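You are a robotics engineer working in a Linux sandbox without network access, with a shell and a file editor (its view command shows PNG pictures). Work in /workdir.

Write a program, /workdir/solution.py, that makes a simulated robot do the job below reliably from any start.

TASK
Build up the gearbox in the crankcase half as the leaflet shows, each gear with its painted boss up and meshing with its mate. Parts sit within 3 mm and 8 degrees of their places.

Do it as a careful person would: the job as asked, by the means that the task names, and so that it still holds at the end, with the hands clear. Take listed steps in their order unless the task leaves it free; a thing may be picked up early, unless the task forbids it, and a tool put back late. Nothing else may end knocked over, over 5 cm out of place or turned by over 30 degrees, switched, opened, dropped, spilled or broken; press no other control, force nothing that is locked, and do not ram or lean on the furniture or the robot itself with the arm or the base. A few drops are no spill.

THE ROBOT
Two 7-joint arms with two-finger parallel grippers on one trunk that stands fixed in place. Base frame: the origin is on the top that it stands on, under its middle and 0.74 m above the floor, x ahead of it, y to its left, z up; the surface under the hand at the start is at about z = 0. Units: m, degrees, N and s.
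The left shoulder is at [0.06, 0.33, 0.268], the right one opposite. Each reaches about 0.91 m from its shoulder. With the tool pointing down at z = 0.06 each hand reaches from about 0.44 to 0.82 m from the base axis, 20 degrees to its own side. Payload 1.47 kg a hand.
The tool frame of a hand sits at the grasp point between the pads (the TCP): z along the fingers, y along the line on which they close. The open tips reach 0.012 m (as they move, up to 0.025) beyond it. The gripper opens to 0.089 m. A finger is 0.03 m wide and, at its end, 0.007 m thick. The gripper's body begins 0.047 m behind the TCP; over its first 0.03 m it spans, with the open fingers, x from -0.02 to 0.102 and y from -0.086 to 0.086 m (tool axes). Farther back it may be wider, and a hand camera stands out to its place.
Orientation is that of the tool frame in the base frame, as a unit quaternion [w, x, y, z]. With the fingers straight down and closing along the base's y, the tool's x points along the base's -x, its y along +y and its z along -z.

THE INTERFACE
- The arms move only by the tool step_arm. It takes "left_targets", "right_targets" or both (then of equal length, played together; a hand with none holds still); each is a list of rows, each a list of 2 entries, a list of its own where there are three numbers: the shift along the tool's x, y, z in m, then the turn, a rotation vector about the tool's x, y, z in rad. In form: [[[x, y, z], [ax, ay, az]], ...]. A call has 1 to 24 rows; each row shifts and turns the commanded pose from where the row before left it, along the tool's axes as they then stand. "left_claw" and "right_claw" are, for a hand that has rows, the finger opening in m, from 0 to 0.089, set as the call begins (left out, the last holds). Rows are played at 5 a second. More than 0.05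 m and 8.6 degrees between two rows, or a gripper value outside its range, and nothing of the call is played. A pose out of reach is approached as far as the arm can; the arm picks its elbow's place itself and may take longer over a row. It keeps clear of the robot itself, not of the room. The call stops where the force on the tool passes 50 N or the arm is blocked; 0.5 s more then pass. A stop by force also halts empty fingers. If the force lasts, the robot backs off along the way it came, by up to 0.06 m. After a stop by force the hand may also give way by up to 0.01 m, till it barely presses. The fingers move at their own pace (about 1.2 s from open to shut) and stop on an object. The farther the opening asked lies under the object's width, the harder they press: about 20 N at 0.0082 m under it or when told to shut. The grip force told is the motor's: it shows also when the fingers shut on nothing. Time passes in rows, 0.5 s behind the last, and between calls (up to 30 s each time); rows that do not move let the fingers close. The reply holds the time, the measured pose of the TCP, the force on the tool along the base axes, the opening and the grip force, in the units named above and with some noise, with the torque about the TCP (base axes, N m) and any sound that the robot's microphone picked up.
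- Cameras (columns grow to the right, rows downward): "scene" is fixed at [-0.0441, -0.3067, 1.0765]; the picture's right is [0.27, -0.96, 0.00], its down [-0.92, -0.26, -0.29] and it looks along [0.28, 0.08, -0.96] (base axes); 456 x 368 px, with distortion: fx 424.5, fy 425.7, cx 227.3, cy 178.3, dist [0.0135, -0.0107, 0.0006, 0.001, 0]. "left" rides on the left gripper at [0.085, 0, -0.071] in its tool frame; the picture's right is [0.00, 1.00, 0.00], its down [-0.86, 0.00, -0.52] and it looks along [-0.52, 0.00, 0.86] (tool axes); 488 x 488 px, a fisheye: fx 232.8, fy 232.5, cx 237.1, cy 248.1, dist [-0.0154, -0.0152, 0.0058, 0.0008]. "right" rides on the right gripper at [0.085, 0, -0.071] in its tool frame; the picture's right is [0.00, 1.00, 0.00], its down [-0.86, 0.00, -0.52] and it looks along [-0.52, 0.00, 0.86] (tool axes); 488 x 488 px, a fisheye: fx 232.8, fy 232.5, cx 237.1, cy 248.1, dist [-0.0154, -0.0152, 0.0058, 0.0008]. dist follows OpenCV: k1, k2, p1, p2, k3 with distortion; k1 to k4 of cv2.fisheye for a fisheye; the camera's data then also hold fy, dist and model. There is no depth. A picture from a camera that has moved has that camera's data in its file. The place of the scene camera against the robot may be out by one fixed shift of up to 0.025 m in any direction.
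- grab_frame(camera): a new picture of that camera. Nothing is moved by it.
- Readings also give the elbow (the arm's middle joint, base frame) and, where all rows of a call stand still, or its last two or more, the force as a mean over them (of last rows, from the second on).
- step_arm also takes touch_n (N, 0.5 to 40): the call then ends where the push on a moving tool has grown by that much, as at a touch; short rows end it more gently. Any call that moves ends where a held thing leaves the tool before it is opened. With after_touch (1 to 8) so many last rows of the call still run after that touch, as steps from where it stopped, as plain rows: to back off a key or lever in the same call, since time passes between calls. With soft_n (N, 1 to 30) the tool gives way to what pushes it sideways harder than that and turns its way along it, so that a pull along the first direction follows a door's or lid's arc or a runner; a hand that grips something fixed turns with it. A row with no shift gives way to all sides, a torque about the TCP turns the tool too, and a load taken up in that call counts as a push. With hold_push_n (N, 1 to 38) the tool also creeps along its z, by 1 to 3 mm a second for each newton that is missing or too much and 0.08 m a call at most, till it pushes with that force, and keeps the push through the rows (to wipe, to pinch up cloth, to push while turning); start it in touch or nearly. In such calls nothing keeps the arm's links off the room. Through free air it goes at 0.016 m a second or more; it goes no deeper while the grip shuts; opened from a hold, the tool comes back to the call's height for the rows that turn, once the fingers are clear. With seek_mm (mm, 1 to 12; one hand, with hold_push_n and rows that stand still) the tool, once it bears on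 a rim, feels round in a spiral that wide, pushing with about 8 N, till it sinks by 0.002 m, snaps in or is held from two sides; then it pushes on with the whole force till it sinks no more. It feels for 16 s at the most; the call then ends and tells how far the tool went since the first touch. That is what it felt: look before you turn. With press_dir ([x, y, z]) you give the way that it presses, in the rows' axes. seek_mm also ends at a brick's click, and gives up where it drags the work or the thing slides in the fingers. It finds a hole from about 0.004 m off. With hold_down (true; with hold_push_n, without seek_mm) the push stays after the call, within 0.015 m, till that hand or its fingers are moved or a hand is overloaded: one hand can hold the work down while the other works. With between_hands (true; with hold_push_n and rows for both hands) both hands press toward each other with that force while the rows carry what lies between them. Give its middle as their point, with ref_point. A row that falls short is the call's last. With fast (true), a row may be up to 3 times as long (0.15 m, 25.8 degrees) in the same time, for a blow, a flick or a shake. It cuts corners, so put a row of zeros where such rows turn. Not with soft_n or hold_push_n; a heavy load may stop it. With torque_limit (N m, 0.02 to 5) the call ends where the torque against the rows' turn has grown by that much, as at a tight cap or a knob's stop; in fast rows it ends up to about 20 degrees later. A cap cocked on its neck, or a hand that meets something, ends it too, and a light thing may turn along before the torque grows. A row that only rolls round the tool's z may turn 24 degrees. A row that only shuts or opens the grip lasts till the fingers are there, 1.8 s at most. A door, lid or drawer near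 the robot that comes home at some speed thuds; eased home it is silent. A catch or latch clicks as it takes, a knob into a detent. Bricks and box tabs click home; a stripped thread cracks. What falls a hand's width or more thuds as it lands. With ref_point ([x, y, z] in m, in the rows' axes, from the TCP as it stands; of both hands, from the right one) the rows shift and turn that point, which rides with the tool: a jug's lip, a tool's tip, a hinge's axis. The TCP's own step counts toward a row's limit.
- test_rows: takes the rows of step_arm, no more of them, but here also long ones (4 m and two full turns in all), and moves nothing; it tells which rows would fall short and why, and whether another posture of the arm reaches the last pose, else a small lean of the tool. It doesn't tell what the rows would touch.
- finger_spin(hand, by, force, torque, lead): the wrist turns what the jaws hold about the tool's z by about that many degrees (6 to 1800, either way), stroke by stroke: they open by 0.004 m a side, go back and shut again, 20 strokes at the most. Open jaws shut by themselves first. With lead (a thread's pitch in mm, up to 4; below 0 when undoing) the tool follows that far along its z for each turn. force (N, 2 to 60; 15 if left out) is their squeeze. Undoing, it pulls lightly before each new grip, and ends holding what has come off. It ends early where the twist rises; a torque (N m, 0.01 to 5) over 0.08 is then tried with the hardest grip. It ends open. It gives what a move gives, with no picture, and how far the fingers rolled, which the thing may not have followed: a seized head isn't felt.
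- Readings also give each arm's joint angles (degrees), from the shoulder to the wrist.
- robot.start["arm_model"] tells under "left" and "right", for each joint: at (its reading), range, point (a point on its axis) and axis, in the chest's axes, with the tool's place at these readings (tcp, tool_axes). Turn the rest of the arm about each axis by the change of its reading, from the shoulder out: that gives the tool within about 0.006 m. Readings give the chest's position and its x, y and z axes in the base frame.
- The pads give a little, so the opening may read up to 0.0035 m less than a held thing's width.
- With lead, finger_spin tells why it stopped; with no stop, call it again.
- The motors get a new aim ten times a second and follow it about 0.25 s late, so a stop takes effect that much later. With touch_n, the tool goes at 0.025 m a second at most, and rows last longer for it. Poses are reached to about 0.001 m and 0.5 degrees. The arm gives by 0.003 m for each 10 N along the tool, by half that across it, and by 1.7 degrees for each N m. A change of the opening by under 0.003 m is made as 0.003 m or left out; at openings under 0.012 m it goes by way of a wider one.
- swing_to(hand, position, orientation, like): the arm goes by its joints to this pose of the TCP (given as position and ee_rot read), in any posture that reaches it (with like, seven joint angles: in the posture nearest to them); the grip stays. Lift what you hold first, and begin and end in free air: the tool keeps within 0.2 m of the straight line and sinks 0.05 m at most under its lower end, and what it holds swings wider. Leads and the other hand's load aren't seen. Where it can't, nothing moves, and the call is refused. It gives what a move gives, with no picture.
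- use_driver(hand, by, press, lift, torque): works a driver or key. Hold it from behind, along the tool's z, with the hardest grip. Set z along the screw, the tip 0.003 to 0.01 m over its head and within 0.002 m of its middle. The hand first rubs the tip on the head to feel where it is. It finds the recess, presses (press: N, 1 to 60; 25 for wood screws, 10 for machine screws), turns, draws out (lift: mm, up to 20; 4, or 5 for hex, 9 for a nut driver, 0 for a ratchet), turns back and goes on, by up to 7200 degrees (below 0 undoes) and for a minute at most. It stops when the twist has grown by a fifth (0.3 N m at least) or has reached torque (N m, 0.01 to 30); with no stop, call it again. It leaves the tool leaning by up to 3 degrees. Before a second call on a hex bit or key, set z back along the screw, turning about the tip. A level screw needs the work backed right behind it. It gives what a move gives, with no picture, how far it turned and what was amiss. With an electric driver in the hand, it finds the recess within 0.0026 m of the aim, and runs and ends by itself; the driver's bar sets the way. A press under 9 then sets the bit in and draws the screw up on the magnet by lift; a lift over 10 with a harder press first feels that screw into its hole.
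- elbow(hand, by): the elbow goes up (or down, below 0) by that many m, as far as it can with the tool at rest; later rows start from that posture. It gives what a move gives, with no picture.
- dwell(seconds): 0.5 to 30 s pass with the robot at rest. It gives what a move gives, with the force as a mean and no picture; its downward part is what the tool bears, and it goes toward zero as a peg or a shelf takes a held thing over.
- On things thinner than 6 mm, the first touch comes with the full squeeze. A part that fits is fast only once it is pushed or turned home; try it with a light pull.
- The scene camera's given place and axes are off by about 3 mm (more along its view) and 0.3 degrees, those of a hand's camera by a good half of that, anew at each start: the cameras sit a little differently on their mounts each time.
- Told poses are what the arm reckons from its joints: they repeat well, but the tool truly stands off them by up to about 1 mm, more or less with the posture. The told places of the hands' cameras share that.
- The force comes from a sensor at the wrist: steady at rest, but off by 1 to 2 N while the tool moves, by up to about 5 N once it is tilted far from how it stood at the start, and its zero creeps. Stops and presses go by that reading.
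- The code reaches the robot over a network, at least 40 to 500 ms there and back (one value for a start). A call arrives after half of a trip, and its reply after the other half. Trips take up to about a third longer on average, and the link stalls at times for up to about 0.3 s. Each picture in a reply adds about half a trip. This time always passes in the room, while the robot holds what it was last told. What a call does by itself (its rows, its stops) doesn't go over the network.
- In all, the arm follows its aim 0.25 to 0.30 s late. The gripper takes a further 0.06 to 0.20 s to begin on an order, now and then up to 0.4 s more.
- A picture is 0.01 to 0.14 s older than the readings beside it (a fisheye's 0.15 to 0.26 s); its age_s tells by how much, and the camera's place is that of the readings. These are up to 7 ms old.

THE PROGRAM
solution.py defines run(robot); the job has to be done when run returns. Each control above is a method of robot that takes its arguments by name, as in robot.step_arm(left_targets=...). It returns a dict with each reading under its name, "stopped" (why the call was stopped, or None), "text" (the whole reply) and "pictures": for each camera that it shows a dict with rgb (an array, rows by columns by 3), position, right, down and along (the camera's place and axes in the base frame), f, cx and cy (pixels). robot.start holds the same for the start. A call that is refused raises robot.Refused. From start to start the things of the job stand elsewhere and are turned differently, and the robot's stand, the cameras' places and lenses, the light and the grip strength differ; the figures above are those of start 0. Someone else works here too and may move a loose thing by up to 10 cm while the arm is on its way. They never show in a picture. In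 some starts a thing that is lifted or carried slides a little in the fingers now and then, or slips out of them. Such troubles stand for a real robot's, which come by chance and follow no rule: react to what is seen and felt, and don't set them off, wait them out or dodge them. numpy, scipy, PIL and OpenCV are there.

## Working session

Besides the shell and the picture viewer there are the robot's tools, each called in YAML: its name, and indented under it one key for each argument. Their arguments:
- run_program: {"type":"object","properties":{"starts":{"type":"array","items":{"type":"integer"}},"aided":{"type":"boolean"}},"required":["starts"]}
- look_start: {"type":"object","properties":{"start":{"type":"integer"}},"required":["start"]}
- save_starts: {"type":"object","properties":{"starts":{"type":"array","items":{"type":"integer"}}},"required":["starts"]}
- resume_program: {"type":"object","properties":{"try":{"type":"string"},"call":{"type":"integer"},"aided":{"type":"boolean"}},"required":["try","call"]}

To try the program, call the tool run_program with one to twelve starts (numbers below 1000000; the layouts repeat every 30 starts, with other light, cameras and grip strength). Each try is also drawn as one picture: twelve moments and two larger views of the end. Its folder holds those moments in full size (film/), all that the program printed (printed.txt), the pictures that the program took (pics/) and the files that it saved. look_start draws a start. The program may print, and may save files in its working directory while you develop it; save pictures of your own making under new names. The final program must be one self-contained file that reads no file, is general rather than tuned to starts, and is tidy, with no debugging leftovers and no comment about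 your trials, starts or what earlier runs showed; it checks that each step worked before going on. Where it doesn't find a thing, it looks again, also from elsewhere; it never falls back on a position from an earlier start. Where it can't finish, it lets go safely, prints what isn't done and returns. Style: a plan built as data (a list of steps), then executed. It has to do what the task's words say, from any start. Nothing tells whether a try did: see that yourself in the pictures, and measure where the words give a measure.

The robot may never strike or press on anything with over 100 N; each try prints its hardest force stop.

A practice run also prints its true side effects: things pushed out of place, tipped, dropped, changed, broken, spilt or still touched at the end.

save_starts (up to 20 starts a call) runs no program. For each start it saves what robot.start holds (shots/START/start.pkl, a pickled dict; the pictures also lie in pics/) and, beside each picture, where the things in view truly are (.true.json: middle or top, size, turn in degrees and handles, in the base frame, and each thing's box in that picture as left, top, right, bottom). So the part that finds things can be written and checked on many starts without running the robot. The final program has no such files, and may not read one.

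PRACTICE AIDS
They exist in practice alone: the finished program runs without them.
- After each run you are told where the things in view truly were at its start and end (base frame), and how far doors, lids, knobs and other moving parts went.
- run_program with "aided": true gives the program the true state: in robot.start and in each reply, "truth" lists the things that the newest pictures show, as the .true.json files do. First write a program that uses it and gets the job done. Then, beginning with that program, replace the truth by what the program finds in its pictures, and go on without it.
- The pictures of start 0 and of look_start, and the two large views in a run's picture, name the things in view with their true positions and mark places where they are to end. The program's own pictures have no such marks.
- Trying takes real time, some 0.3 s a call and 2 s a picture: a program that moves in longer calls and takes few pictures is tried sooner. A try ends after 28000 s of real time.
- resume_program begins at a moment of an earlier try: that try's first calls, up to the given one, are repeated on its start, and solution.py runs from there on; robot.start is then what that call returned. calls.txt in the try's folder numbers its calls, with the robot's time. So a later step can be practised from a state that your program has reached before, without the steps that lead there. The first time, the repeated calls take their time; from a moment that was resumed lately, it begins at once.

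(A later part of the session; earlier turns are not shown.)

```bash
cd /workdir && cat src/80_job.py; cat x_trace.py x_drop.py; cat dv.py
```

```text
# ---------------------------------------------------------------- fitting the parts

ATTEMPTS = 12
TAMPING_GAP = 20


class Fitter:
    """Carries out the plan's steps."""

    def __init__(self, bench):
        self.bench = bench

    def fit(self, step):
        """Fits one part, with fresh attempts after setbacks. Tells whether it sits."""
        self.bench.doubted.clear()
        for _ in range(ATTEMPTS):
            try:
                self.let_go()
                if part := self.recover(step) or self.advance(step):
                    self.confirm(step, part)
                    return True
            except Setback as setback:
                print(f"{step.name}: {setback}")
        return False

    def recover(self, step):
        """Looks for the parts that are sought, ever more widely. Gives the step's part if that is at its seat."""
        bench, home = self.bench, step.home(self.bench.case)
        for part in [part for part in bench.parts if not part.pose and part.leads]:
            last_known = part.leads[0]
            if part.shape is step.shape and norm((last_known - home.at)[:2]) < 40:
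                rise, score = bench.look_at_seat(step, part)
                if score > SEATED + 0.06 + 0.01 * rise:
                    part.pose, part.score, part.sought = home.shifted(rise * UP), score, False
                    return part
            while part.sought and part.leads:
                bench.search_round(part.leads.pop(0))
            if part.sought and norm((last_known - bench.case.at)[:2]) < 300:
                bench.search_case()
        if not bench.loose(step.shape):
            bench.search_all()
        if not bench.loose(step.shape):
            bench.search_case()
        for part in bench.loose():
            part.sought = False
        return None

    def advance(self, step):
        """Makes one carry toward a step's end. Gives the part if it has been put in its seat."""
        home = step.handed_in(self.bench.case)
        carry = self.choose(step.shape, home)
        TRACE("carry", carry, carry.target is home)
        try:
            self.pick(carry)
            if carry.target.at[2] > IN_THE_AIR:
                carry = self.hand_over(carry, home)
            if carry.target is not home:
                return self.set_down(carry)
            self.insert(step, carry)
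        except Setback as setback:
            carry.part.mishaps[carry.arm, carry.grip] += setback.blame
            raise
        return carry.part

    def choose(self, shape, home):
        """The next carry for one of the parts of a shape."""
        bench = self.bench
        parts = [part for part in bench.loose(shape) if norm((part.middle - home.at)[:2]) < 15] or bench.loose(shape)
        if carry := Choice(bench, home).best(parts):
            return carry
        for part in parts:
            part.lose(part.middle)
        raise Setback("no grip on it is in reach" if parts else "it is nowhere to be seen")

    def hand_over(self, give, home):
        """Holds the part out, and lets the other hand take it. Gives that hand's carry."""
        bench, giver = self.bench, give.arm
        bench.travel(giver, give.placing(give.target))
        if not self.see_held(give, giver.look()):
            raise Setback("it cannot be made out in the fingers")
        give.part.pose = give.pose
        take = Choice(bench, home).taken_over(give)
        if not take:
            raise Setback("the other hand cannot take it over")
        TRACE("carry", take, take.target is home)
        bench.travel(take.arm, take.pick.shifted(-90 * take.pick.axis), take.grip.opening)
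        give.check()
        self.grip(take, take.pick)
        self.release(give)
        giver.move(giver.tool.shifted(-70 * giver.tool.axis))
        take.check()
        return take

    def pick(self, carry):
        """Looks at the part from two sides, grips it and lifts it."""
        bench, part, arm, shape, grip = self.bench, carry.part, carry.arm, carry.part.shape, carry.grip
        side = lean_and_side(carry.pick.axes)[1] - 80 * np.sign(arm.twist(carry.pick))
        overview = bench.view_from(arm, vec(*part.middle[:2], max(LOOK_HEIGHT - 40, part.solid.high[2] + 110)), side)
        if not bench.review([overview], part.middle):
            raise Setback("something is not where it was", 0)
        bench.travel(arm, stood_off(carry.pick, part, grip.width), grip.opening)
        close_up = arm.look()
        pose, score = either_way(shape, carry.source, [overview, close_up], bench.solids(part))
        close_score = rate([Sight(shape, pose, close_up, bench.solids(part))], [pose])[0]
        TRACE("inspect", part, pose, score, close_score)
        if min(score, close_score + 0.1) < min(0.5, part.score - 0.15):
            part.lose(part.middle)
            raise Setback("it is not where it was", 0.2)
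        part.pose, part.score = pose, score
        pick = moved_with(carry.pick, carry.source, pose, not shape.round)
        if norm(pose.at - carry.source.at) > 6 or between(pick.axis, carry.pick.axis) > 7:
            raise Setback("it lies otherwise than it seemed", 0.2)
        self.grip(carry, pick)
        stopped = arm.move(arm.tool.shifted(25 * UP), 5, touch_n=10)
        carry.check()
        if stopped:
            arm.move(pick, 3, touch_n=4)
            self.release(carry)
            raise Setback("it is caught on something")

    def grip(self, carry, pick):
        """Goes down over the part by feel, and shuts the fingers on it."""
        part, arm, grip = carry.part, carry.arm, carry.grip
        above = stood_off(pick, part, grip.width)
        arm.move(above.shifted(14 * pick.axis))
        arm.move(pick.shifted(grip.sink * pick.axis), 4, touch_n=4)
        if (pick.at - arm.tool.at) @ pick.axis > 2.5:
            arm.move(above, 10)
            raise Setback("the fingers met something")
        arm.set_fingers(grip.width - grip.squeeze)
        TRACE("closed", arm, pick)
        if not arm.pinches(grip.width):
            arm.set_fingers(max(arm.gap + grip.play, grip.opening))
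            arm.move(above, 10)
            part.lose(part.middle)
            raise Setback("the fingers did not close on it")
        carry.grasp(part.pose)

    def see_held(self, carry, view):
        """Measures how the part lies in the fingers, as it may have slid or swung. Tells whether it is made out."""
        shape, tool, solids = carry.part.shape, view.tool, self.bench.solids(carry.part)
        downs = [tool.axes @ unit(-UP @ pose.axes * (1, 0, 1)) for pose in (tool, carry.pick)]
        slips = list(itertools.product(downs, range(-3, MOST_SLIDE), (0, -5, 5, -11, 11, -18, 18, -26, 26, -35, 35, -45, 45)))
        expected, pinch = tool * carry.held, tool(carry.pinch)
        poses = [expected.turned(turn(tool.axes[:, 1], angle), pinch).shifted(slide * down) for down, slide, angle in slips]
        odds = np.array([0.002 * abs(slide) + 0.01 * np.sqrt(abs(angle)) for _, slide, angle in slips])
        pose = poses[(rate([Sight(shape, expected, view, solids)], poses) - odds).argmax()]
        sights = [Sight(shape, pose, view, solids)]
        pose, _ = fit_pose(sights, pose, (1, 0.3, 1, 0.5, 2, 0.1), axes=tool.axes)
        score = rate(sights, [pose])[0]
        TRACE("held", view, carry, pose, score)
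        if score > 0.38:
            carry.held = tool.inverse() * pose
        return score > 0.38

    def see_mouth(self, step, carry, view):
        """The part's pose at home and where it enters its seat, as a view from close by shows them."""
        bench = self.bench
        home = step.home(bench.case_in(view, carry.arm))
        mouth = at_height(home, step.mouth)
        for shaft in bench.parts:
            if shaft.shape is step.shaft:
                solids = bench.solids(shaft, carry.part) + [Part(step.shape, carry.pose).solid]
                pose, _ = fit_pose([Sight(shaft.shape, shaft.pose, view, solids)], shaft.pose, (1, 1, 0.01, 1, 1, 0.01))
                mouth = Pose(vec(*pose.along(shaft.shape.height)[:2], step.mouth), home.axes)
        TRACE("mouth", home.at - step.home(bench.case).at, mouth.at - at_height(home, step.mouth).at)
        return home, mouth

    def insert(self, step, carry):
        """Brings the part over its seat, aims by sight, lowers it by feel and lets go of it."""
        bench, arm, hover = self.bench, carry.arm, 20 if step.shaft else 30
        for _ in range(4):
            over = carry.placing(at_height(carry.target, step.mouth + hover))
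            toward_camera = unit((over(CAMERA_IN_TOOL) - carry.target.at) * (1, 1, 0))
            bench.travel(arm, over.shifted(-30 * toward_camera) if step.shaft else over)
            view = arm.look()
            if not self.see_held(carry, view):
                raise Setback("it cannot be made out in the fingers")
            place, solids = carry.placing(carry.target), bench.solids(carry.part)
            if between(place.axis, over.axis) > 8 or gaps_along(solids, hand_points(carry.grip.opening), [place]).min() < -1.5:
                if not carry.divert([carry.target], solids):
                    raise Setback("it has shifted too far in the fingers")
                continue
            home, mouth = self.see_mouth(step, carry, view)
            arm.move(at_height(carry.placing(mouth), max(arm.tool.at[2], carry.placing(mouth).at[2] + 14)))
            if self.lower(step, carry, mouth, home):
                carry.part.pose = home
                return self.release(carry)
            arm.move(arm.tool.shifted((step.mouth + hover - carry.pose.at[2]) * UP), 5, touch_n=15)
            carry.check()
        raise Setback("it does not go in")

    def lower(self, step, carry, mouth, home):
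        """Lowers the part till it bears; feels for the hole on a rim, and turns a gear till its teeth mesh."""
        arm, depth = carry.arm, step.mouth - step.foot

        def left():
            carry.check()
            return carry.pose.at[2] - step.foot

        if not arm.move(carry.placing(mouth.shifted(6 * UP)), 5, touch_n=4):
            way = straight(arm.tool, carry.placing(mouth.shifted(-min(6, depth) * UP)), 4)
            way += straight(way[-1], carry.placing(home.shifted(-2 * UP)), 5)
            arm.play(arm.rows(way), touch_n=3)
        TRACE("down", carry, left())
        if left() > depth - 3:
            arm.press(3)
        if left() > depth - min(3, depth / 4):
            arm.press(5, seek_mm=3)
            TRACE("seek", carry, left())
        if 10 < left() < depth - 2:
            arm.move(arm.tool.shifted(-(left() + 2) * UP), 5, touch_n=6)
            TRACE("on", carry, left())
        for sense in (1, -1, -1, 1) if step.shaft and step.shape.teeth else ():
            if 3 < left() < depth - 10:
                arm.press(3, [arm.tool.turned(turn(UP, sense * angle), carry.pose.at) for angle in range(2, 25, 2)])
                TRACE("twist", carry, left())
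        if step.tamped:
            return left() < depth + 4
        arm.press(step.push)
        TRACE("push", carry, left())
        if left() > 2:
            self.see_held(carry, arm.look())
        return left() < 0.6 * depth

    def release(self, carry):
        """Opens the fingers and draws them off the part."""
        arm = carry.arm
        arm.set_fingers(carry.grip.opening)
        arm.carry = None
        arm.move(stood_off(arm.tool, carry.part, carry.grip.width), 10)

    def tamp(self, step):
        """Pushes a part home with the finger tips, after rubbing it round if it stands proud."""
        bench, top = self.bench, step.home(self.bench.case).along(step.shape.height + tip_reach(TAMPING_GAP))
        arm = min(bench.arms, key=lambda arm: norm(arm.tool.at - top))
        home = upright_tool(top, lean_and_side(arm.tool.axes)[1])
        bench.travel(arm, home.shifted(16 * UP), TAMPING_GAP)
        arm.move(home.shifted(-2 * UP), 3, touch_n=3)
        TRACE("tamp", arm.tool.at - top)
        if arm.tool.at[2] > top[2] + 1.5:
            arm.press(4, [arm.tool.shifted(2 * np.sin(np.radians(angle / 4)) * heading(angle)) for angle in range(30, 721, 30)])
        arm.press(step.push)
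        TRACE("tamp", arm.tool.at - top)
        arm.move(home.shifted(30 * UP))

    def confirm(self, step, part):
        """Checks by sight that the part sits at home."""
        if step.tamped:
            self.tamp(step)
        rise, score = self.bench.look_at_seat(step, part)
        if score < SEATED + 0.01 * max(rise - 4, 0):
            part.lose(part.middle)
            raise Setback("it is not to be seen at its seat")
        part.seated = rise < 4
        part.pose, part.score = step.home(self.bench.case).shifted(0 if part.seated else rise * UP), score
        if not part.seated:
            raise Setback(f"it stands {rise} mm proud")

    def set_down(self, carry):
        """Puts the part down at its target, by feel."""
        arm = carry.arm
        self.bench.travel(arm, carry.placing(carry.target.shifted(30 * UP)))
        self.see_held(carry, arm.look())
        arm.move(at_height(carry.placing(carry.target), max(arm.tool.at[2], carry.placing(carry.target).at[2] + 14)))
        if not arm.move(carry.placing(carry.target.shifted(5 * UP)), 5, touch_n=4):
            arm.move(carry.placing(carry.target.shifted(-4 * UP)), 1.5, touch_n=2)
        carry.check()
        carry.part.pose = carry.target
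        carry.part.mishaps.clear()
        self.release(carry)

    def let_go(self):
        """Puts aside what a hand still holds after a setback: upright if it can, else as it lay."""
        for carry in [arm.carry for arm in self.bench.arms if arm.carry]:
            carry.check()
            carry.part.pose, solids = carry.pose, self.bench.solids(carry.part)
            if not any(carry.divert(self.bench.free_places(carry.part, axes), solids) for axes in (np.eye(3), carry.source.axes)):
                carry.target, carry.place = carry.source, carry.pick
            self.set_down(carry)

    def finish(self):
        """Leaves the hands empty and clear of the work."""
        for _ in range(3):
            try:
                self.let_go()
                for arm in self.bench.arms:
                    self.bench.travel(arm, arm.rest)
                return
            except Setback as setback:
                print(setback)


def stood_off(tool, part, opening):
    """The tool drawn back along itself till the finger tips are well clear of a part."""
    return tool.shifted((tool.local(part.pose(part.shape.skin))[:, 2].min() - tip_reach(opening) - 22) * tool.axis)


def run(robot):
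    bench = Bench(robot)
    fitter, undone = Fitter(bench), list(PLAN)
    try:
        bench.survey()
        while undone and fitter.fit(undone[0]):
            undone.pop(0)
    except Setback as setback:
        print(setback)
    fitter.finish()
    print("Not done: " + ", ".join(step.name for step in undone) if undone else "The gearbox is built up.")


# ======== dev tracing
import pickle as _pk, time as _tm, builtins as _bi
np.set_printoptions(precision=2,suppress=True,linewidth=200)
_NAMES={s.shape:s.name.split("'s ")[-1].replace('far ','').replace('near ','') for s in PLAN}
_OUT=[];_EV=[]
def _p(*a):_OUT.append(' '.join(map(str,a)))
def print(*a):_p('>>>',f'[{len(_R.log)}]',*a);_bi.print(f'[{len(_R.log)}]',*a)
class _Rec:
    def __init__(s,r):s.r=r;s.start=r.start;s.Refused=r.Refused;s.log=[];s.t=0;s.truth=None
    def __getattr__(s,n):
        f=getattr(s.r,n)
        def g(**k):
            try:r=f(**k)
            except s.Refused as e:s.log.append((n,k,str(e)));_p('    REFUSED',n,str(e)[:200]);raise
            s.t=r.get('time_s',s.t)
            if n=='grab_frame':s.truth=r.get('truth')
            s.log.append((n,k,{a:b for a,b in r.items() if a!='truth' or n=='grab_frame'}))
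            if r.get('stopped') and 'as much as was asked' not in r['stopped']:_p('    !',len(s.log),r['stopped'][:110])
            if n=='test_rows' and 'short' in r['text']:_p('    test:',r['text'][:200])
            snd=[l for l in r.get('text','').split('\n') if 'sound' in l or 'heard' in l or 'microphone' in l]
            if snd:_p('    snd',len(s.log),snd[0][:100])
            return r
        return g
def _true(shape,near):
    key=_NAMES[shape].split();c=[t for t in (_R.truth or []) if all(k in t['name'] for k in key)]
    if not c:return ''
    t=min(c,key=lambda t:norm(1000*vec(*t['centre'])-near));return f"true d{(near-1000*vec(*t['centre'])).round(1)} t{t['tilt']}"
_P=lambda p:None if p is None else (p.at.copy(),p.axes.copy())
def _ev(tag,part,**k):
    b=_F.bench
    _EV.append(dict(k=len(_R.log),tag=tag,i=b.parts.index(part),name=_NAMES[part.shape],case=_P(b.case),parts=[(_P(p.pose),p.seated) for p in b.parts],mounts={a.side:(a.mount.copy(),a.white.copy()) for a in b.arms},**k))
def TRACE(tag,*a):
    h=f'  [{len(_R.log)}] {tag}'
    if tag=='carry':
        c=a[0];g=c.grip;_p(f"== {h} t{_R.t:.0f} {_NAMES[c.part.shape]} {'seat' if a[1] else 'ASIDE '+str((c.target.at-_F.bench.case.at).round())+f' t{between(c.target.axis,UP):.0f}'} {c.arm.side} cost {c.cost:.1f} grip w{g.width:.0f},{g.height:.1f},{g.tilt},{g.short:.1f},{g.roll} at {(c.part.middle-_F.bench.case.at).round()} lean {between(c.pick.axis,-UP):.0f} tilt {between(c.source.axis,UP):.0f} twist {c.arm.twist(c.pick):.0f}>{c.arm.twist(c.place):.0f}")
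    elif tag=='offers':pass
    elif tag=='review':
        if a[1]<.5:_p(h,_NAMES[a[0].shape],f'{a[1]:.2f}/{a[0].score:.2f}');_ev(tag,a[0])
    elif tag=='inspect':p,q,sc,cs=a;m=q.along(p.shape.height/2);_p(h,(m-p.middle).round(1),f'tilt {between(q.axis,UP):.1f} score {sc:.2f} {cs:.2f} was {p.score:.2f}',_true(p.shape,m));_ev(tag,p,pose=_P(q))
    elif tag=='closed':_p(h,f"gap {a[0].gap:.1f} force {a[0].read('finger_force')} off {a[1].local(a[0].tool.at).round(1)}")
    elif tag=='held':
        v,c,q,sc=a;sh=c.part.shape;a0=c.held;a1=v.tool.inverse()*q
        _p(h,(a1.along(sh.height/2)-a0.along(sh.height/2)).round(1),f'tilt {between(a0.axis,a1.axis):.1f} sc {sc:.2f}',_true(sh,q.along(sh.height/2)));_ev(tag,c.part,held=_P(a0),pose=_P(q),pick=_P(c.pick),grip={**vars(c.grip),'frame':_P(c.grip.frame)})
    elif tag in('down','seek','on','twist','push'):c=a[0];_p(h,f'left {a[1]:.1f} F',c.arm.read('contact_force'),'xy',(c.pose.at[:2]-c.target.at[:2]).round(1))
    elif tag=='seat':
        v,st,p,r,m,sh=a;k=m.argmax();home=st.home(_F.bench.case)
        _p(h,f'rise {r[k]} sc {m[k]:.2f} at0 {m[:7].max():.2f} share {sh:.2f}',_true(st.shape,home.along(st.shape.height/2)));_ev(tag,p,step=PLAN.index(st))
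    else:_p(h,*[np.round(x,2) if isinstance(x,(float,np.ndarray)) else x for x in a])
_run=run;_Fi=Fitter.__init__
def _init(s,b):
    global _F;_F=s;_Fi(s,b)
Fitter.__init__=_init
_loc=Bench.locate
def _locate(s,h,v):
    was=[p for p in s.parts if not p.pose];r=_loc(s,h,v)
    _p(f'  [{len(_R.log)}] locate','; '.join(f"{_NAMES[p.shape]} {p.score:.2f}"+(f" {p.middle.round()} t{between(p.pose.axis,UP):.0f} {_true(p.shape,p.middle)}" if len(was)<5 else '') if p.pose else 'MISSING '+_NAMES[p.shape] for p in was if len(was)<5 or p.score<.6))
    if was:_ev('locate',was[0],was=[s.parts.index(p) for p in was],views=len(v))
    return r
Bench.locate=_locate
_sa=Bench.search_all
def _search_all(s):
    _search_all.n+=1
    if _search_all.n>1:raise StopIteration
    _sa(s)
Bench.search_all=_search_all
def run(robot):
    global _R;_R=_Rec(robot);t=_tm.process_time()
    _search_all.n=0
    try:_run(_R)
    except StopIteration:print('dev stop')
    finally:
        print('sim',round(_R.t),'cpu',round(_tm.process_time()-t))
        open('trace.txt','w').write('\n'.join(_OUT)+'\n')
        if type(robot).__name__!='Replay':_pk.dump((robot.start,_R.log),open('log.pkl','wb'))
        _pk.dump(_EV,open('events.pkl','wb'))
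_sc=Bench.search_case
def _search_case(s):
    was=[p for p in s.parts if p.sought];k0=len(_R.log)
    if was:_ev('case',was[0],was=[s.parts.index(p) for p in was],k1=k0)
    _sc(s)
    _p(f'  [{len(_R.log)}] in case','; '.join(f"{_NAMES[p.shape]} {p.score:.2f} {(p.middle-s.case.at).round()} t{between(p.pose.axis,UP):.0f} {_true(p.shape,p.middle)}" if p.pose else 'MISSING '+_NAMES[p.shape]+' '+_true(p.shape,s.case.at) for p in was))
Bench.search_case=_search_case


# ======== dev: let parts fall on purpose, to practise the recovery
ATTEMPTS=5
_ins=Fitter.insert;_done=set();_rng=None
_WHICH=lambda i:_rng.random()<_PROB[i]
_PROB=[.2,.2,.25,.25]+[.6]*7+[.5,.5,.3,.3,.5,.5,.5]
def _insert(s,step,carry):
    global _rng
    if _rng is None:_rng=np.random.default_rng(int(abs(s.bench.case.at[:2].sum())*1e4)+_SEED)
    i=PLAN.index(step)
    if i not in _done:
        _done.add(i)
        if _WHICH(i):
            b,arm=s.bench,carry.arm
            over=carry.placing(at_height(carry.target,step.mouth+30))
            way=b.route(arm,over);top=max(p.at[2] for p in way)
            d=[norm(((p*carry.held).at-carry.target.at)[:2]) for p in way];want=_rng.uniform(35,125)
            k=next(j for j,x in enumerate(d) if x<want);k=max(k,1)
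            off=_rng.uniform(-35,35,3)*(1,1,0)
            b.travel(arm,at_height(way[k-1],top).shifted(off),leeway=30)
            arm.play(arm.rows([arm.tool.shifted(j*(way[k].at-way[k-1].at)*(.5,.5,0)) for j in(1,2)])+[STILL]*2,carry.grip.width+PLAY)
            _p('  FORCED DROP',step.name,(carry.pose.at-b.case.at).round())
            carry.check()
    return _ins(s,step,carry)
Fitter.insert=_insert
_SEED=0
_fit=Fitter.fit
def _fit2(s,step):
    _search_all.n=0
    try:ok=_fit(s,step)
    except StopIteration:ok=False
    if not ok and PLAN.index(step)>=11:
        print('GAVE UP',step.name)
        for p in s.bench.parts:
            if not p.pose or p.shape is step.shape and not p.seated and norm((p.middle-s.bench.case.at)[:2])<130:p.pose=Pose(vec(2000,0,0));p.seated=True;p.sought=False
        return True
    return ok
Fitter.fit=_fit2
"dev helpers on top of the production sources"
import glob,pickle,sys,json,time
import numpy as np
np.set_printoptions(precision=2,suppress=True,linewidth=200)
_src=''.join(open(f).read()+'\n' for f in sorted(glob.glob('/workdir/src/*.py')))
open('/tmp/_all.py','w').write(_src)
LAST={}
def TRACE(tag,*a):LAST[tag]=a
exec(compile(_src,'/tmp/_all.py','exec'))
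from cam import sheet
import truth as _t
def survey_data(s):
    f=sorted(glob.glob(f'/workdir/runs/01[0-3]_start{s}/survey.pkl'))[-1]
    d=pickle.load(open(f,'rb'));V=[]
    for e in d['log']:
        v=View(e['pic'],Pose(*e['tool']),e['gap']);v.rgb=np.float32(e['pic']['rgb']);v.side=e['side'];v.tag=e['tag'];v.truth=e['truth'];V.append(v)
    return V,d['case']
def topview(v,x0,x1,y0,y1,z,px):
    X,Y=np.meshgrid(np.arange(x1,x0,-px),np.arange(y1,y0,-px),indexing='ij')
    uv=v.project(np.stack([X,Y,0*X+z],-1)).astype(np.float32)
    return np.clip(cv2.remap(getattr(v,'rgb',v.smooth),uv[...,0],uv[...,1],cv2.INTER_CUBIC),0,255).astype(np.uint8)
_cal=pickle.load(open('/workdir/cal.pkl','rb'))
def survey(s):
    V,c=survey_data(s);out=[v.mounted(_cal[s][v.side][2]) for v in V]
    wb={side:white_of(Pose(c.astype(float)),[v for v in out if v.side==side and v.tag<3]) for side in('left','right')}
    for v in out:v.rgb=v.rgb/np.float32(wb[v.side]);v.smooth=v.smooth/np.float32(wb[v.side])
    return out,Pose(c.astype(float))
def truths(V):
    T={}
    for v in V:
        tt=v.truth['things'] if isinstance(v.truth,dict) else v.truth
        for t in tt: T[t['name'],tuple(t['centre'])]=t
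    return list(T.values())
def crop(v,at,half,size=240,up=None):
    "virtual pinhole view toward a point"
    d=unit(at-v.pose.at);r=unit(np.cross(d,UP if up is None else up));dn=np.cross(d,r)
    a=np.linspace(-half,half,size);P=at+a[None,:,None]*r+a[:,None,None]*dn
    uv=v.project(P).astype(np.float32)
    im=np.clip(cv2.remap(getattr(v,'rgb',v.smooth),uv[...,0],uv[...,1],cv2.INTER_CUBIC),0,255).astype(np.uint8)
    def to(Q):
        q=Q-v.pose.at;q=v.pose.at+q*(norm(at-v.pose.at)/(q@d))[:,None]-at
        return np.stack([q@r,q@dn],1)/half*(size-1)/2+(size-1)/2
    return im,to
def dots(im,uv,col=(255,0,0)):
    for p in uv:
        if abs(p).max()<5000: cv2.circle(im,(int(p[0]*16),int(p[1]*16)),10,col,-1,cv2.LINE_AA,4)
    return im
def runsnaps(run):
    out=[]
    for f in sorted(glob.glob(f'/workdir/runs/{run}/snap*.pkl')):
        d=pickle.load(open(f,'rb'));out.append((f.split('/')[-1],d))
    return out
def old_views(run,mounts={'left':[2.01,-.21,.08,.251,-.041,-.156],'right':[-1.54,-.06,-.26,-.013,.203,-.066]}):
    out=[]
    for n,d in runsnaps(run):
        side=n.split('_')[2];st=d['state'];w,x,y,z=st[side+'_ee_rot']
        v=View(d['pic'],Pose(1000*np.array(st[side+'_position']),Rotation.from_quat([x,y,z,w]).as_matrix()),1000*st[side+'_finger_gap'])
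        v=v.mounted(np.concatenate([mounts[side],(v.tool(CAMERA_IN_TOOL)-v.told.at)*[1,1,0]]));v.truth=d['truth'];v.side=side;out.append(v)
    return out
SH={'shaft bearing':BEARING,'main shaft':MAIN_SHAFT,'lay shaft':LAY_SHAFT,'thrust washer':WASHER,'shift drum':DRUM,'kick start spindle':SPINDLE,'oil strainer':STRAINER}
SH.update({s.name.replace(' ',' marked ',1):s.shape for s in PLAN if 'gear' in s.name})
def runlog_old(run):
    out=[]
    for e in pickle.load(open(f'/workdir/runs/{run}/log.pkl','rb')):
        v=View(e['pic'],Pose(*e['tool']),e['gap']).mounted(e['mount']);v.tag=e['tag'];v.side=e['side'];v.truth=e.get('truth');out.append(v)
    return out
def true_pose(t):
    c=1000*np.array(t['centre'])
    return Pose(vec(c[0],c[1],1000*t['foot_top_z'][0]),turn(UP,t['yaw']))
def sideview(v,pose,h,half=20,px=.25):
    a=pose.axis;s=unit(np.cross(a,v.pose.at-pose.along(h/2)))
    Z,S=np.meshgrid(np.arange(-8,h+8,px),np.arange(-half,half,px));P=pose.at+Z[...,None]*a+S[...,None]*s
    uv=v.project(P).astype(np.float32);im=np.clip(cv2.remap(getattr(v,'rgb',v.smooth),uv[...,0],uv[...,1],cv2.INTER_CUBIC)*1.4,0,255).astype(np.uint8)
    for z in range(0,int(h)+6,5):
        c=int((z+8)/px);cv2.line(im,(c,0),(c,6),(0,255,0))
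        if z%10==0:cv2.putText(im,str(z),(c-6,18),0,.35,(0,255,0))
    for r in range(-15,16,5):cv2.line(im,(0,int((r+half)/px)),(6,int((r+half)/px)),(0,255,0))
    return im
def overlay(s,p,half,size=370,gain=1.4):
    im,to=crop(s.view,p.along(s.shape.height/2),half,size);im=np.clip(im*gain,0,255).astype(np.uint8);f=s.facing(p)
    dots(im,to(f(s.edges.points)),(0,255,0))
    mk=(s.view.tints[s.view.cells(s.view.project(f(s.spots)))]*TINT_SUPPORT[s.tints]).sum(-1)
    for q,m,t,w in zip(to(f(s.spots)),mk,s.tints,s.shares):
        if m<.5 and w:cv2.circle(im,tuple(q.astype(int).tolist()),3,(255,0,255) if t==5 else (255,0,0) if t==0 else (255,255,0),1)
    cv2.putText(im,'%.2f %.2f'%(s.rate(p.at[None],p.axes[None])[0],s.share),(5,size-8),0,.6,(255,255,255));return im
NM={}
for _s in PLAN:NM[_s.shape]=_s.name.split("'s ")[-1].replace('far ','').replace('near ','')
BYNAME={n:s for s,n in NM.items()}
def ev_view(d):
    w,x,y,z=d['rot'];v=View(d['pic'],Pose(1000*np.array(d['pos']),Rotation.from_quat([x,y,z,w]).as_matrix()),1000*d['gap']).mounted(d['mount'],d['white'])
    v.rgb=np.float32(d['pic']['rgb'])[...,:3]/np.float32(d['white']);v.truth=d['truth'];v.side=d['side'];return v
def evs(*runs):return [e for r in runs for e in pickle.load(open(f'/workdir/runs/{r}/events.pkl','rb'))]
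def ev_true(e,near):
    key=e['name'].split();c=[t for t in (e['views'][-1]['truth'] or []) if all(k in t['name'] for k in key)]
    return min(c,key=lambda t:norm(1000*vec(*t['centre'])-near)) if c else None
_LOGS={}
def runlog(run):
    if run not in _LOGS:_LOGS[run]=pickle.load(open(f'/workdir/runs/{run}/log.pkl','rb'))[:2]
    return _LOGS[run]
def run_views(run,a=0,upto=10**9,mounts=None):
    "the views of a run between two call numbers, with the final mounts"
    start,log=runlog(run);E=evs(run);M=mounts or E[-1]['mounts'];out=[];st=start
    for k,(n,kw,r) in enumerate(log[:upto]):
        if n=='grab_frame':
            if k+1<a:continue
            s=kw['camera']
            v=ev_view(dict(pic=r['pictures'][s],truth=r.get('truth'),pos=st[s+'_position'],rot=st[s+'_ee_rot'],gap=st[s+'_finger_gap'],mount=M[s][0],white=M[s][1],side=s));v.k=k+1;out.append(v)
        elif 'left_position' in r:st=r
    return out
class FakeRobot:
    class Refused(Exception):pass
    def __init__(s,start):s.start=start
    def test_rows(s,**k):return {}
def ev_bench(run,e,large=False):
    b=Bench(FakeRobot(runlog(run)[0]));b.case=Pose(*e['case']);b.room=b.body+fixed_solids(b.case);b.make_way=lambda a:None
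    b.parts=[Part(s.shape,p and Pose(*p),.7,seated=z) for s,(p,z) in zip(PLAN,e['parts'])]
    for a in b.arms:a.mount,a.white=e['mounts'][a.side]
    if large:
        k=[x for x in evs(run) if x['tag']=='locate'][0]['k'];H=b.hull(run_views(run,0,k));built=[x for x in b.room if not x.plain]
        b.room+=[large_thing(b.case,f) for f in H.footprints() if gaps_to(built,f.mean(0)[None,None]+5*UP).min()>5]
    return b
def calls(run,a,b):
    start,log=pickle.load(open(f'/workdir/runs/{run}/log.pkl','rb'))[:2]
    for k in range(a,b+1):
        n,kw,r=log[k-1];s=next((x for x in('left','right') if x+'_targets' in kw),None)
        if isinstance(r,str):print(k,n,'REFUSED',r[:200])
        elif n!='step_arm':print(k,n,r.get('text','')[:260] if n=='test_rows' else '')
        else:
            rows=np.array(kw[s+'_targets']);w,x,y,z=r[s+'_ee_rot'];ax=Rotation.from_quat([x,y,z,w]).as_matrix();l,sd=lean_and_side(ax)
            print(k,s[0],len(rows),f"t{r['time_s']:.0f}",(1000*vec(*r[s+'_position'])).round(1),f'lean {norm(l):.0f} side {sd:.0f}','F',vec(*r[s+'_contact_force']),'M',vec(*r[s+'_moment']),f"gap {1000*r[s+'_finger_gap']:.1f}",'J',vec(*r[s+'_joint angles']).round().astype(int),{a:b for a,b in kw.items() if 'targets' not in a and 'dir' not in a} or '',(r['stopped'] or '')[:60],*[l[:200] for l in r["text"].split("\n") if "joints allow" not in l and not l.startswith(("left_","right_","time_s","chest","stopped"))])
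```

```bash
cd /workdir && cat ed.py tr.sh rp.py bk.sh && grep -h "locate" runs/023*/trace.txt runs/024*/trace.txt | cut -c1-220
```

```text
def sub(f,a,b,n=1):
    s=open('/workdir/src/'+f).read();assert s.count(a)>=1,(f,a);assert n==0 or s.count(a)==n,(f,a,s.count(a));open('/workdir/src/'+f,'w').write(s.replace(a,b))
def span(f,a,b,new):
    s=open('/workdir/src/'+f).read();i=s.index(a);j=s.index(b,i+1) if b else len(s);open('/workdir/src/'+f,'w').write(s[:i]+new+s[j:])
#!/bin/bash
# tr.sh run from to
awk -v a=$2 -v b=$3 '{if(match($0,/\[[0-9]+\]/)){k=substr($0,RSTART+1,RLENGTH-2)+0} if(k>=a&&k<=b)print}' /workdir/runs/$1/trace.txt | grep -vE "${4:-\] (mouth|push|tamp)}" | sed 's/  */ /g' | cut -c1-190
import pickle,sys,os,runpy
class Replay:
    class Refused(Exception):pass
    def __init__(s,run):s.start,s.log=pickle.load(open('log.pkl','rb'))[:2];s.k=0
    def __getattr__(s,n):
        def g(**k):
            m,kw,r=s.log[s.k];s.k+=1
            if m!=n:raise SystemExit(f'diverged at {s.k}: {n} vs {m}')
            if isinstance(r,str):raise s.Refused(r)
            return r
        return g
os.chdir('/workdir/runs/'+sys.argv[1]);runpy.run_path('/workdir/solution.py')['run'](Replay(sys.argv[1]))
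#!/bin/bash
mkdir -p /workdir/old/$1 && cp /workdir/src/*.py /workdir/old/$1/
  [40] locate 
  [167] locate MISSING white lay gear
  [228] locate MISSING red main gear
  [256] locate MISSING red main gear
  [284] locate red main gear 0.51 [297. 241.  12.] t177 true d[-103.8  153.7  -32.3] t180
  [311] locate MISSING red main gear
  [39] locate 
  [110] locate main shaft 0.71 [446. 304.  20.] t106 true d[-0.2  0.1  0.1] t106
  [153] locate main shaft 0.69 [446. 304.  20.] t106 true d[-0.3 -0.2  0.2] t106
  [40] locate red main gear 0.58
  [61] locate bearing 0.78 [253. -35.  17.] t0 true d[-0.1 -0.3 -0.5] t180
  [167] locate white lay gear 0.87 [ 368. -235.   20.] t0 true d[0.2 0.2 0.1] t0
  [193] locate MISSING white lay gear
  [255] locate MISSING red main gear
  [322] locate MISSING red lay gear
  [360] locate MISSING red lay gear
  [404] locate MISSING red lay gear
  [39] locate dowel 0.59
  [132] locate lay shaft 0.60 [487. 251.  10.] t90 true d[ 97.6  50.1 -55.3] t90
  [141] locate lay shaft 0.50 [492. 252.  22.] t90 true d[102.7  50.9 -43.3] t90
  [204] locate white lay gear 0.83 [346. -21.  27.] t13 true d[-0.8  0.5  0.3] t13
  [318] locate yellow lay gear 0.76 [273. -59.  20.] t0 true d[-0.4 -0.9  0.1] t0
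  [348] locate MISSING yellow lay gear
  [417] locate MISSING blue main gear
  [476] locate blue lay gear 0.94 [356. -54.  20.] t180 true d[-0.  -0.   0.1] t180
  [586] locate thrust washer 0.77 [240.  65.  25.] t90 true d[ -78.8  -82.2 -102.6] t0
  [604] locate thrust washer 0.78 [404. 199.  27.] t65 true d[ 80.7 -59.6 -18.9] t41
  [619] locate thrust washer 0.81 [228.  98.  39.] t67 true d[-90.5 -48.6 -89.4] t0
  [640] locate thrust washer 0.85 [367. 287.  20.] t62 true d[ 44.4  27.6 -25.7] t41
  [696] locate MISSING kick start spindle
  [762] locate dowel 0.70 [467. 169.   5.] t90 
  [806] locate dowel 0.63 [315. 283.  22.] t0 
  [815] locate dowel 0.68 [467. 169.   5.] t90 
  [875] locate oil strainer 0.80 [259. -49.  14.] t90 true d[ 1.  -0.3 -0.5] t90
```

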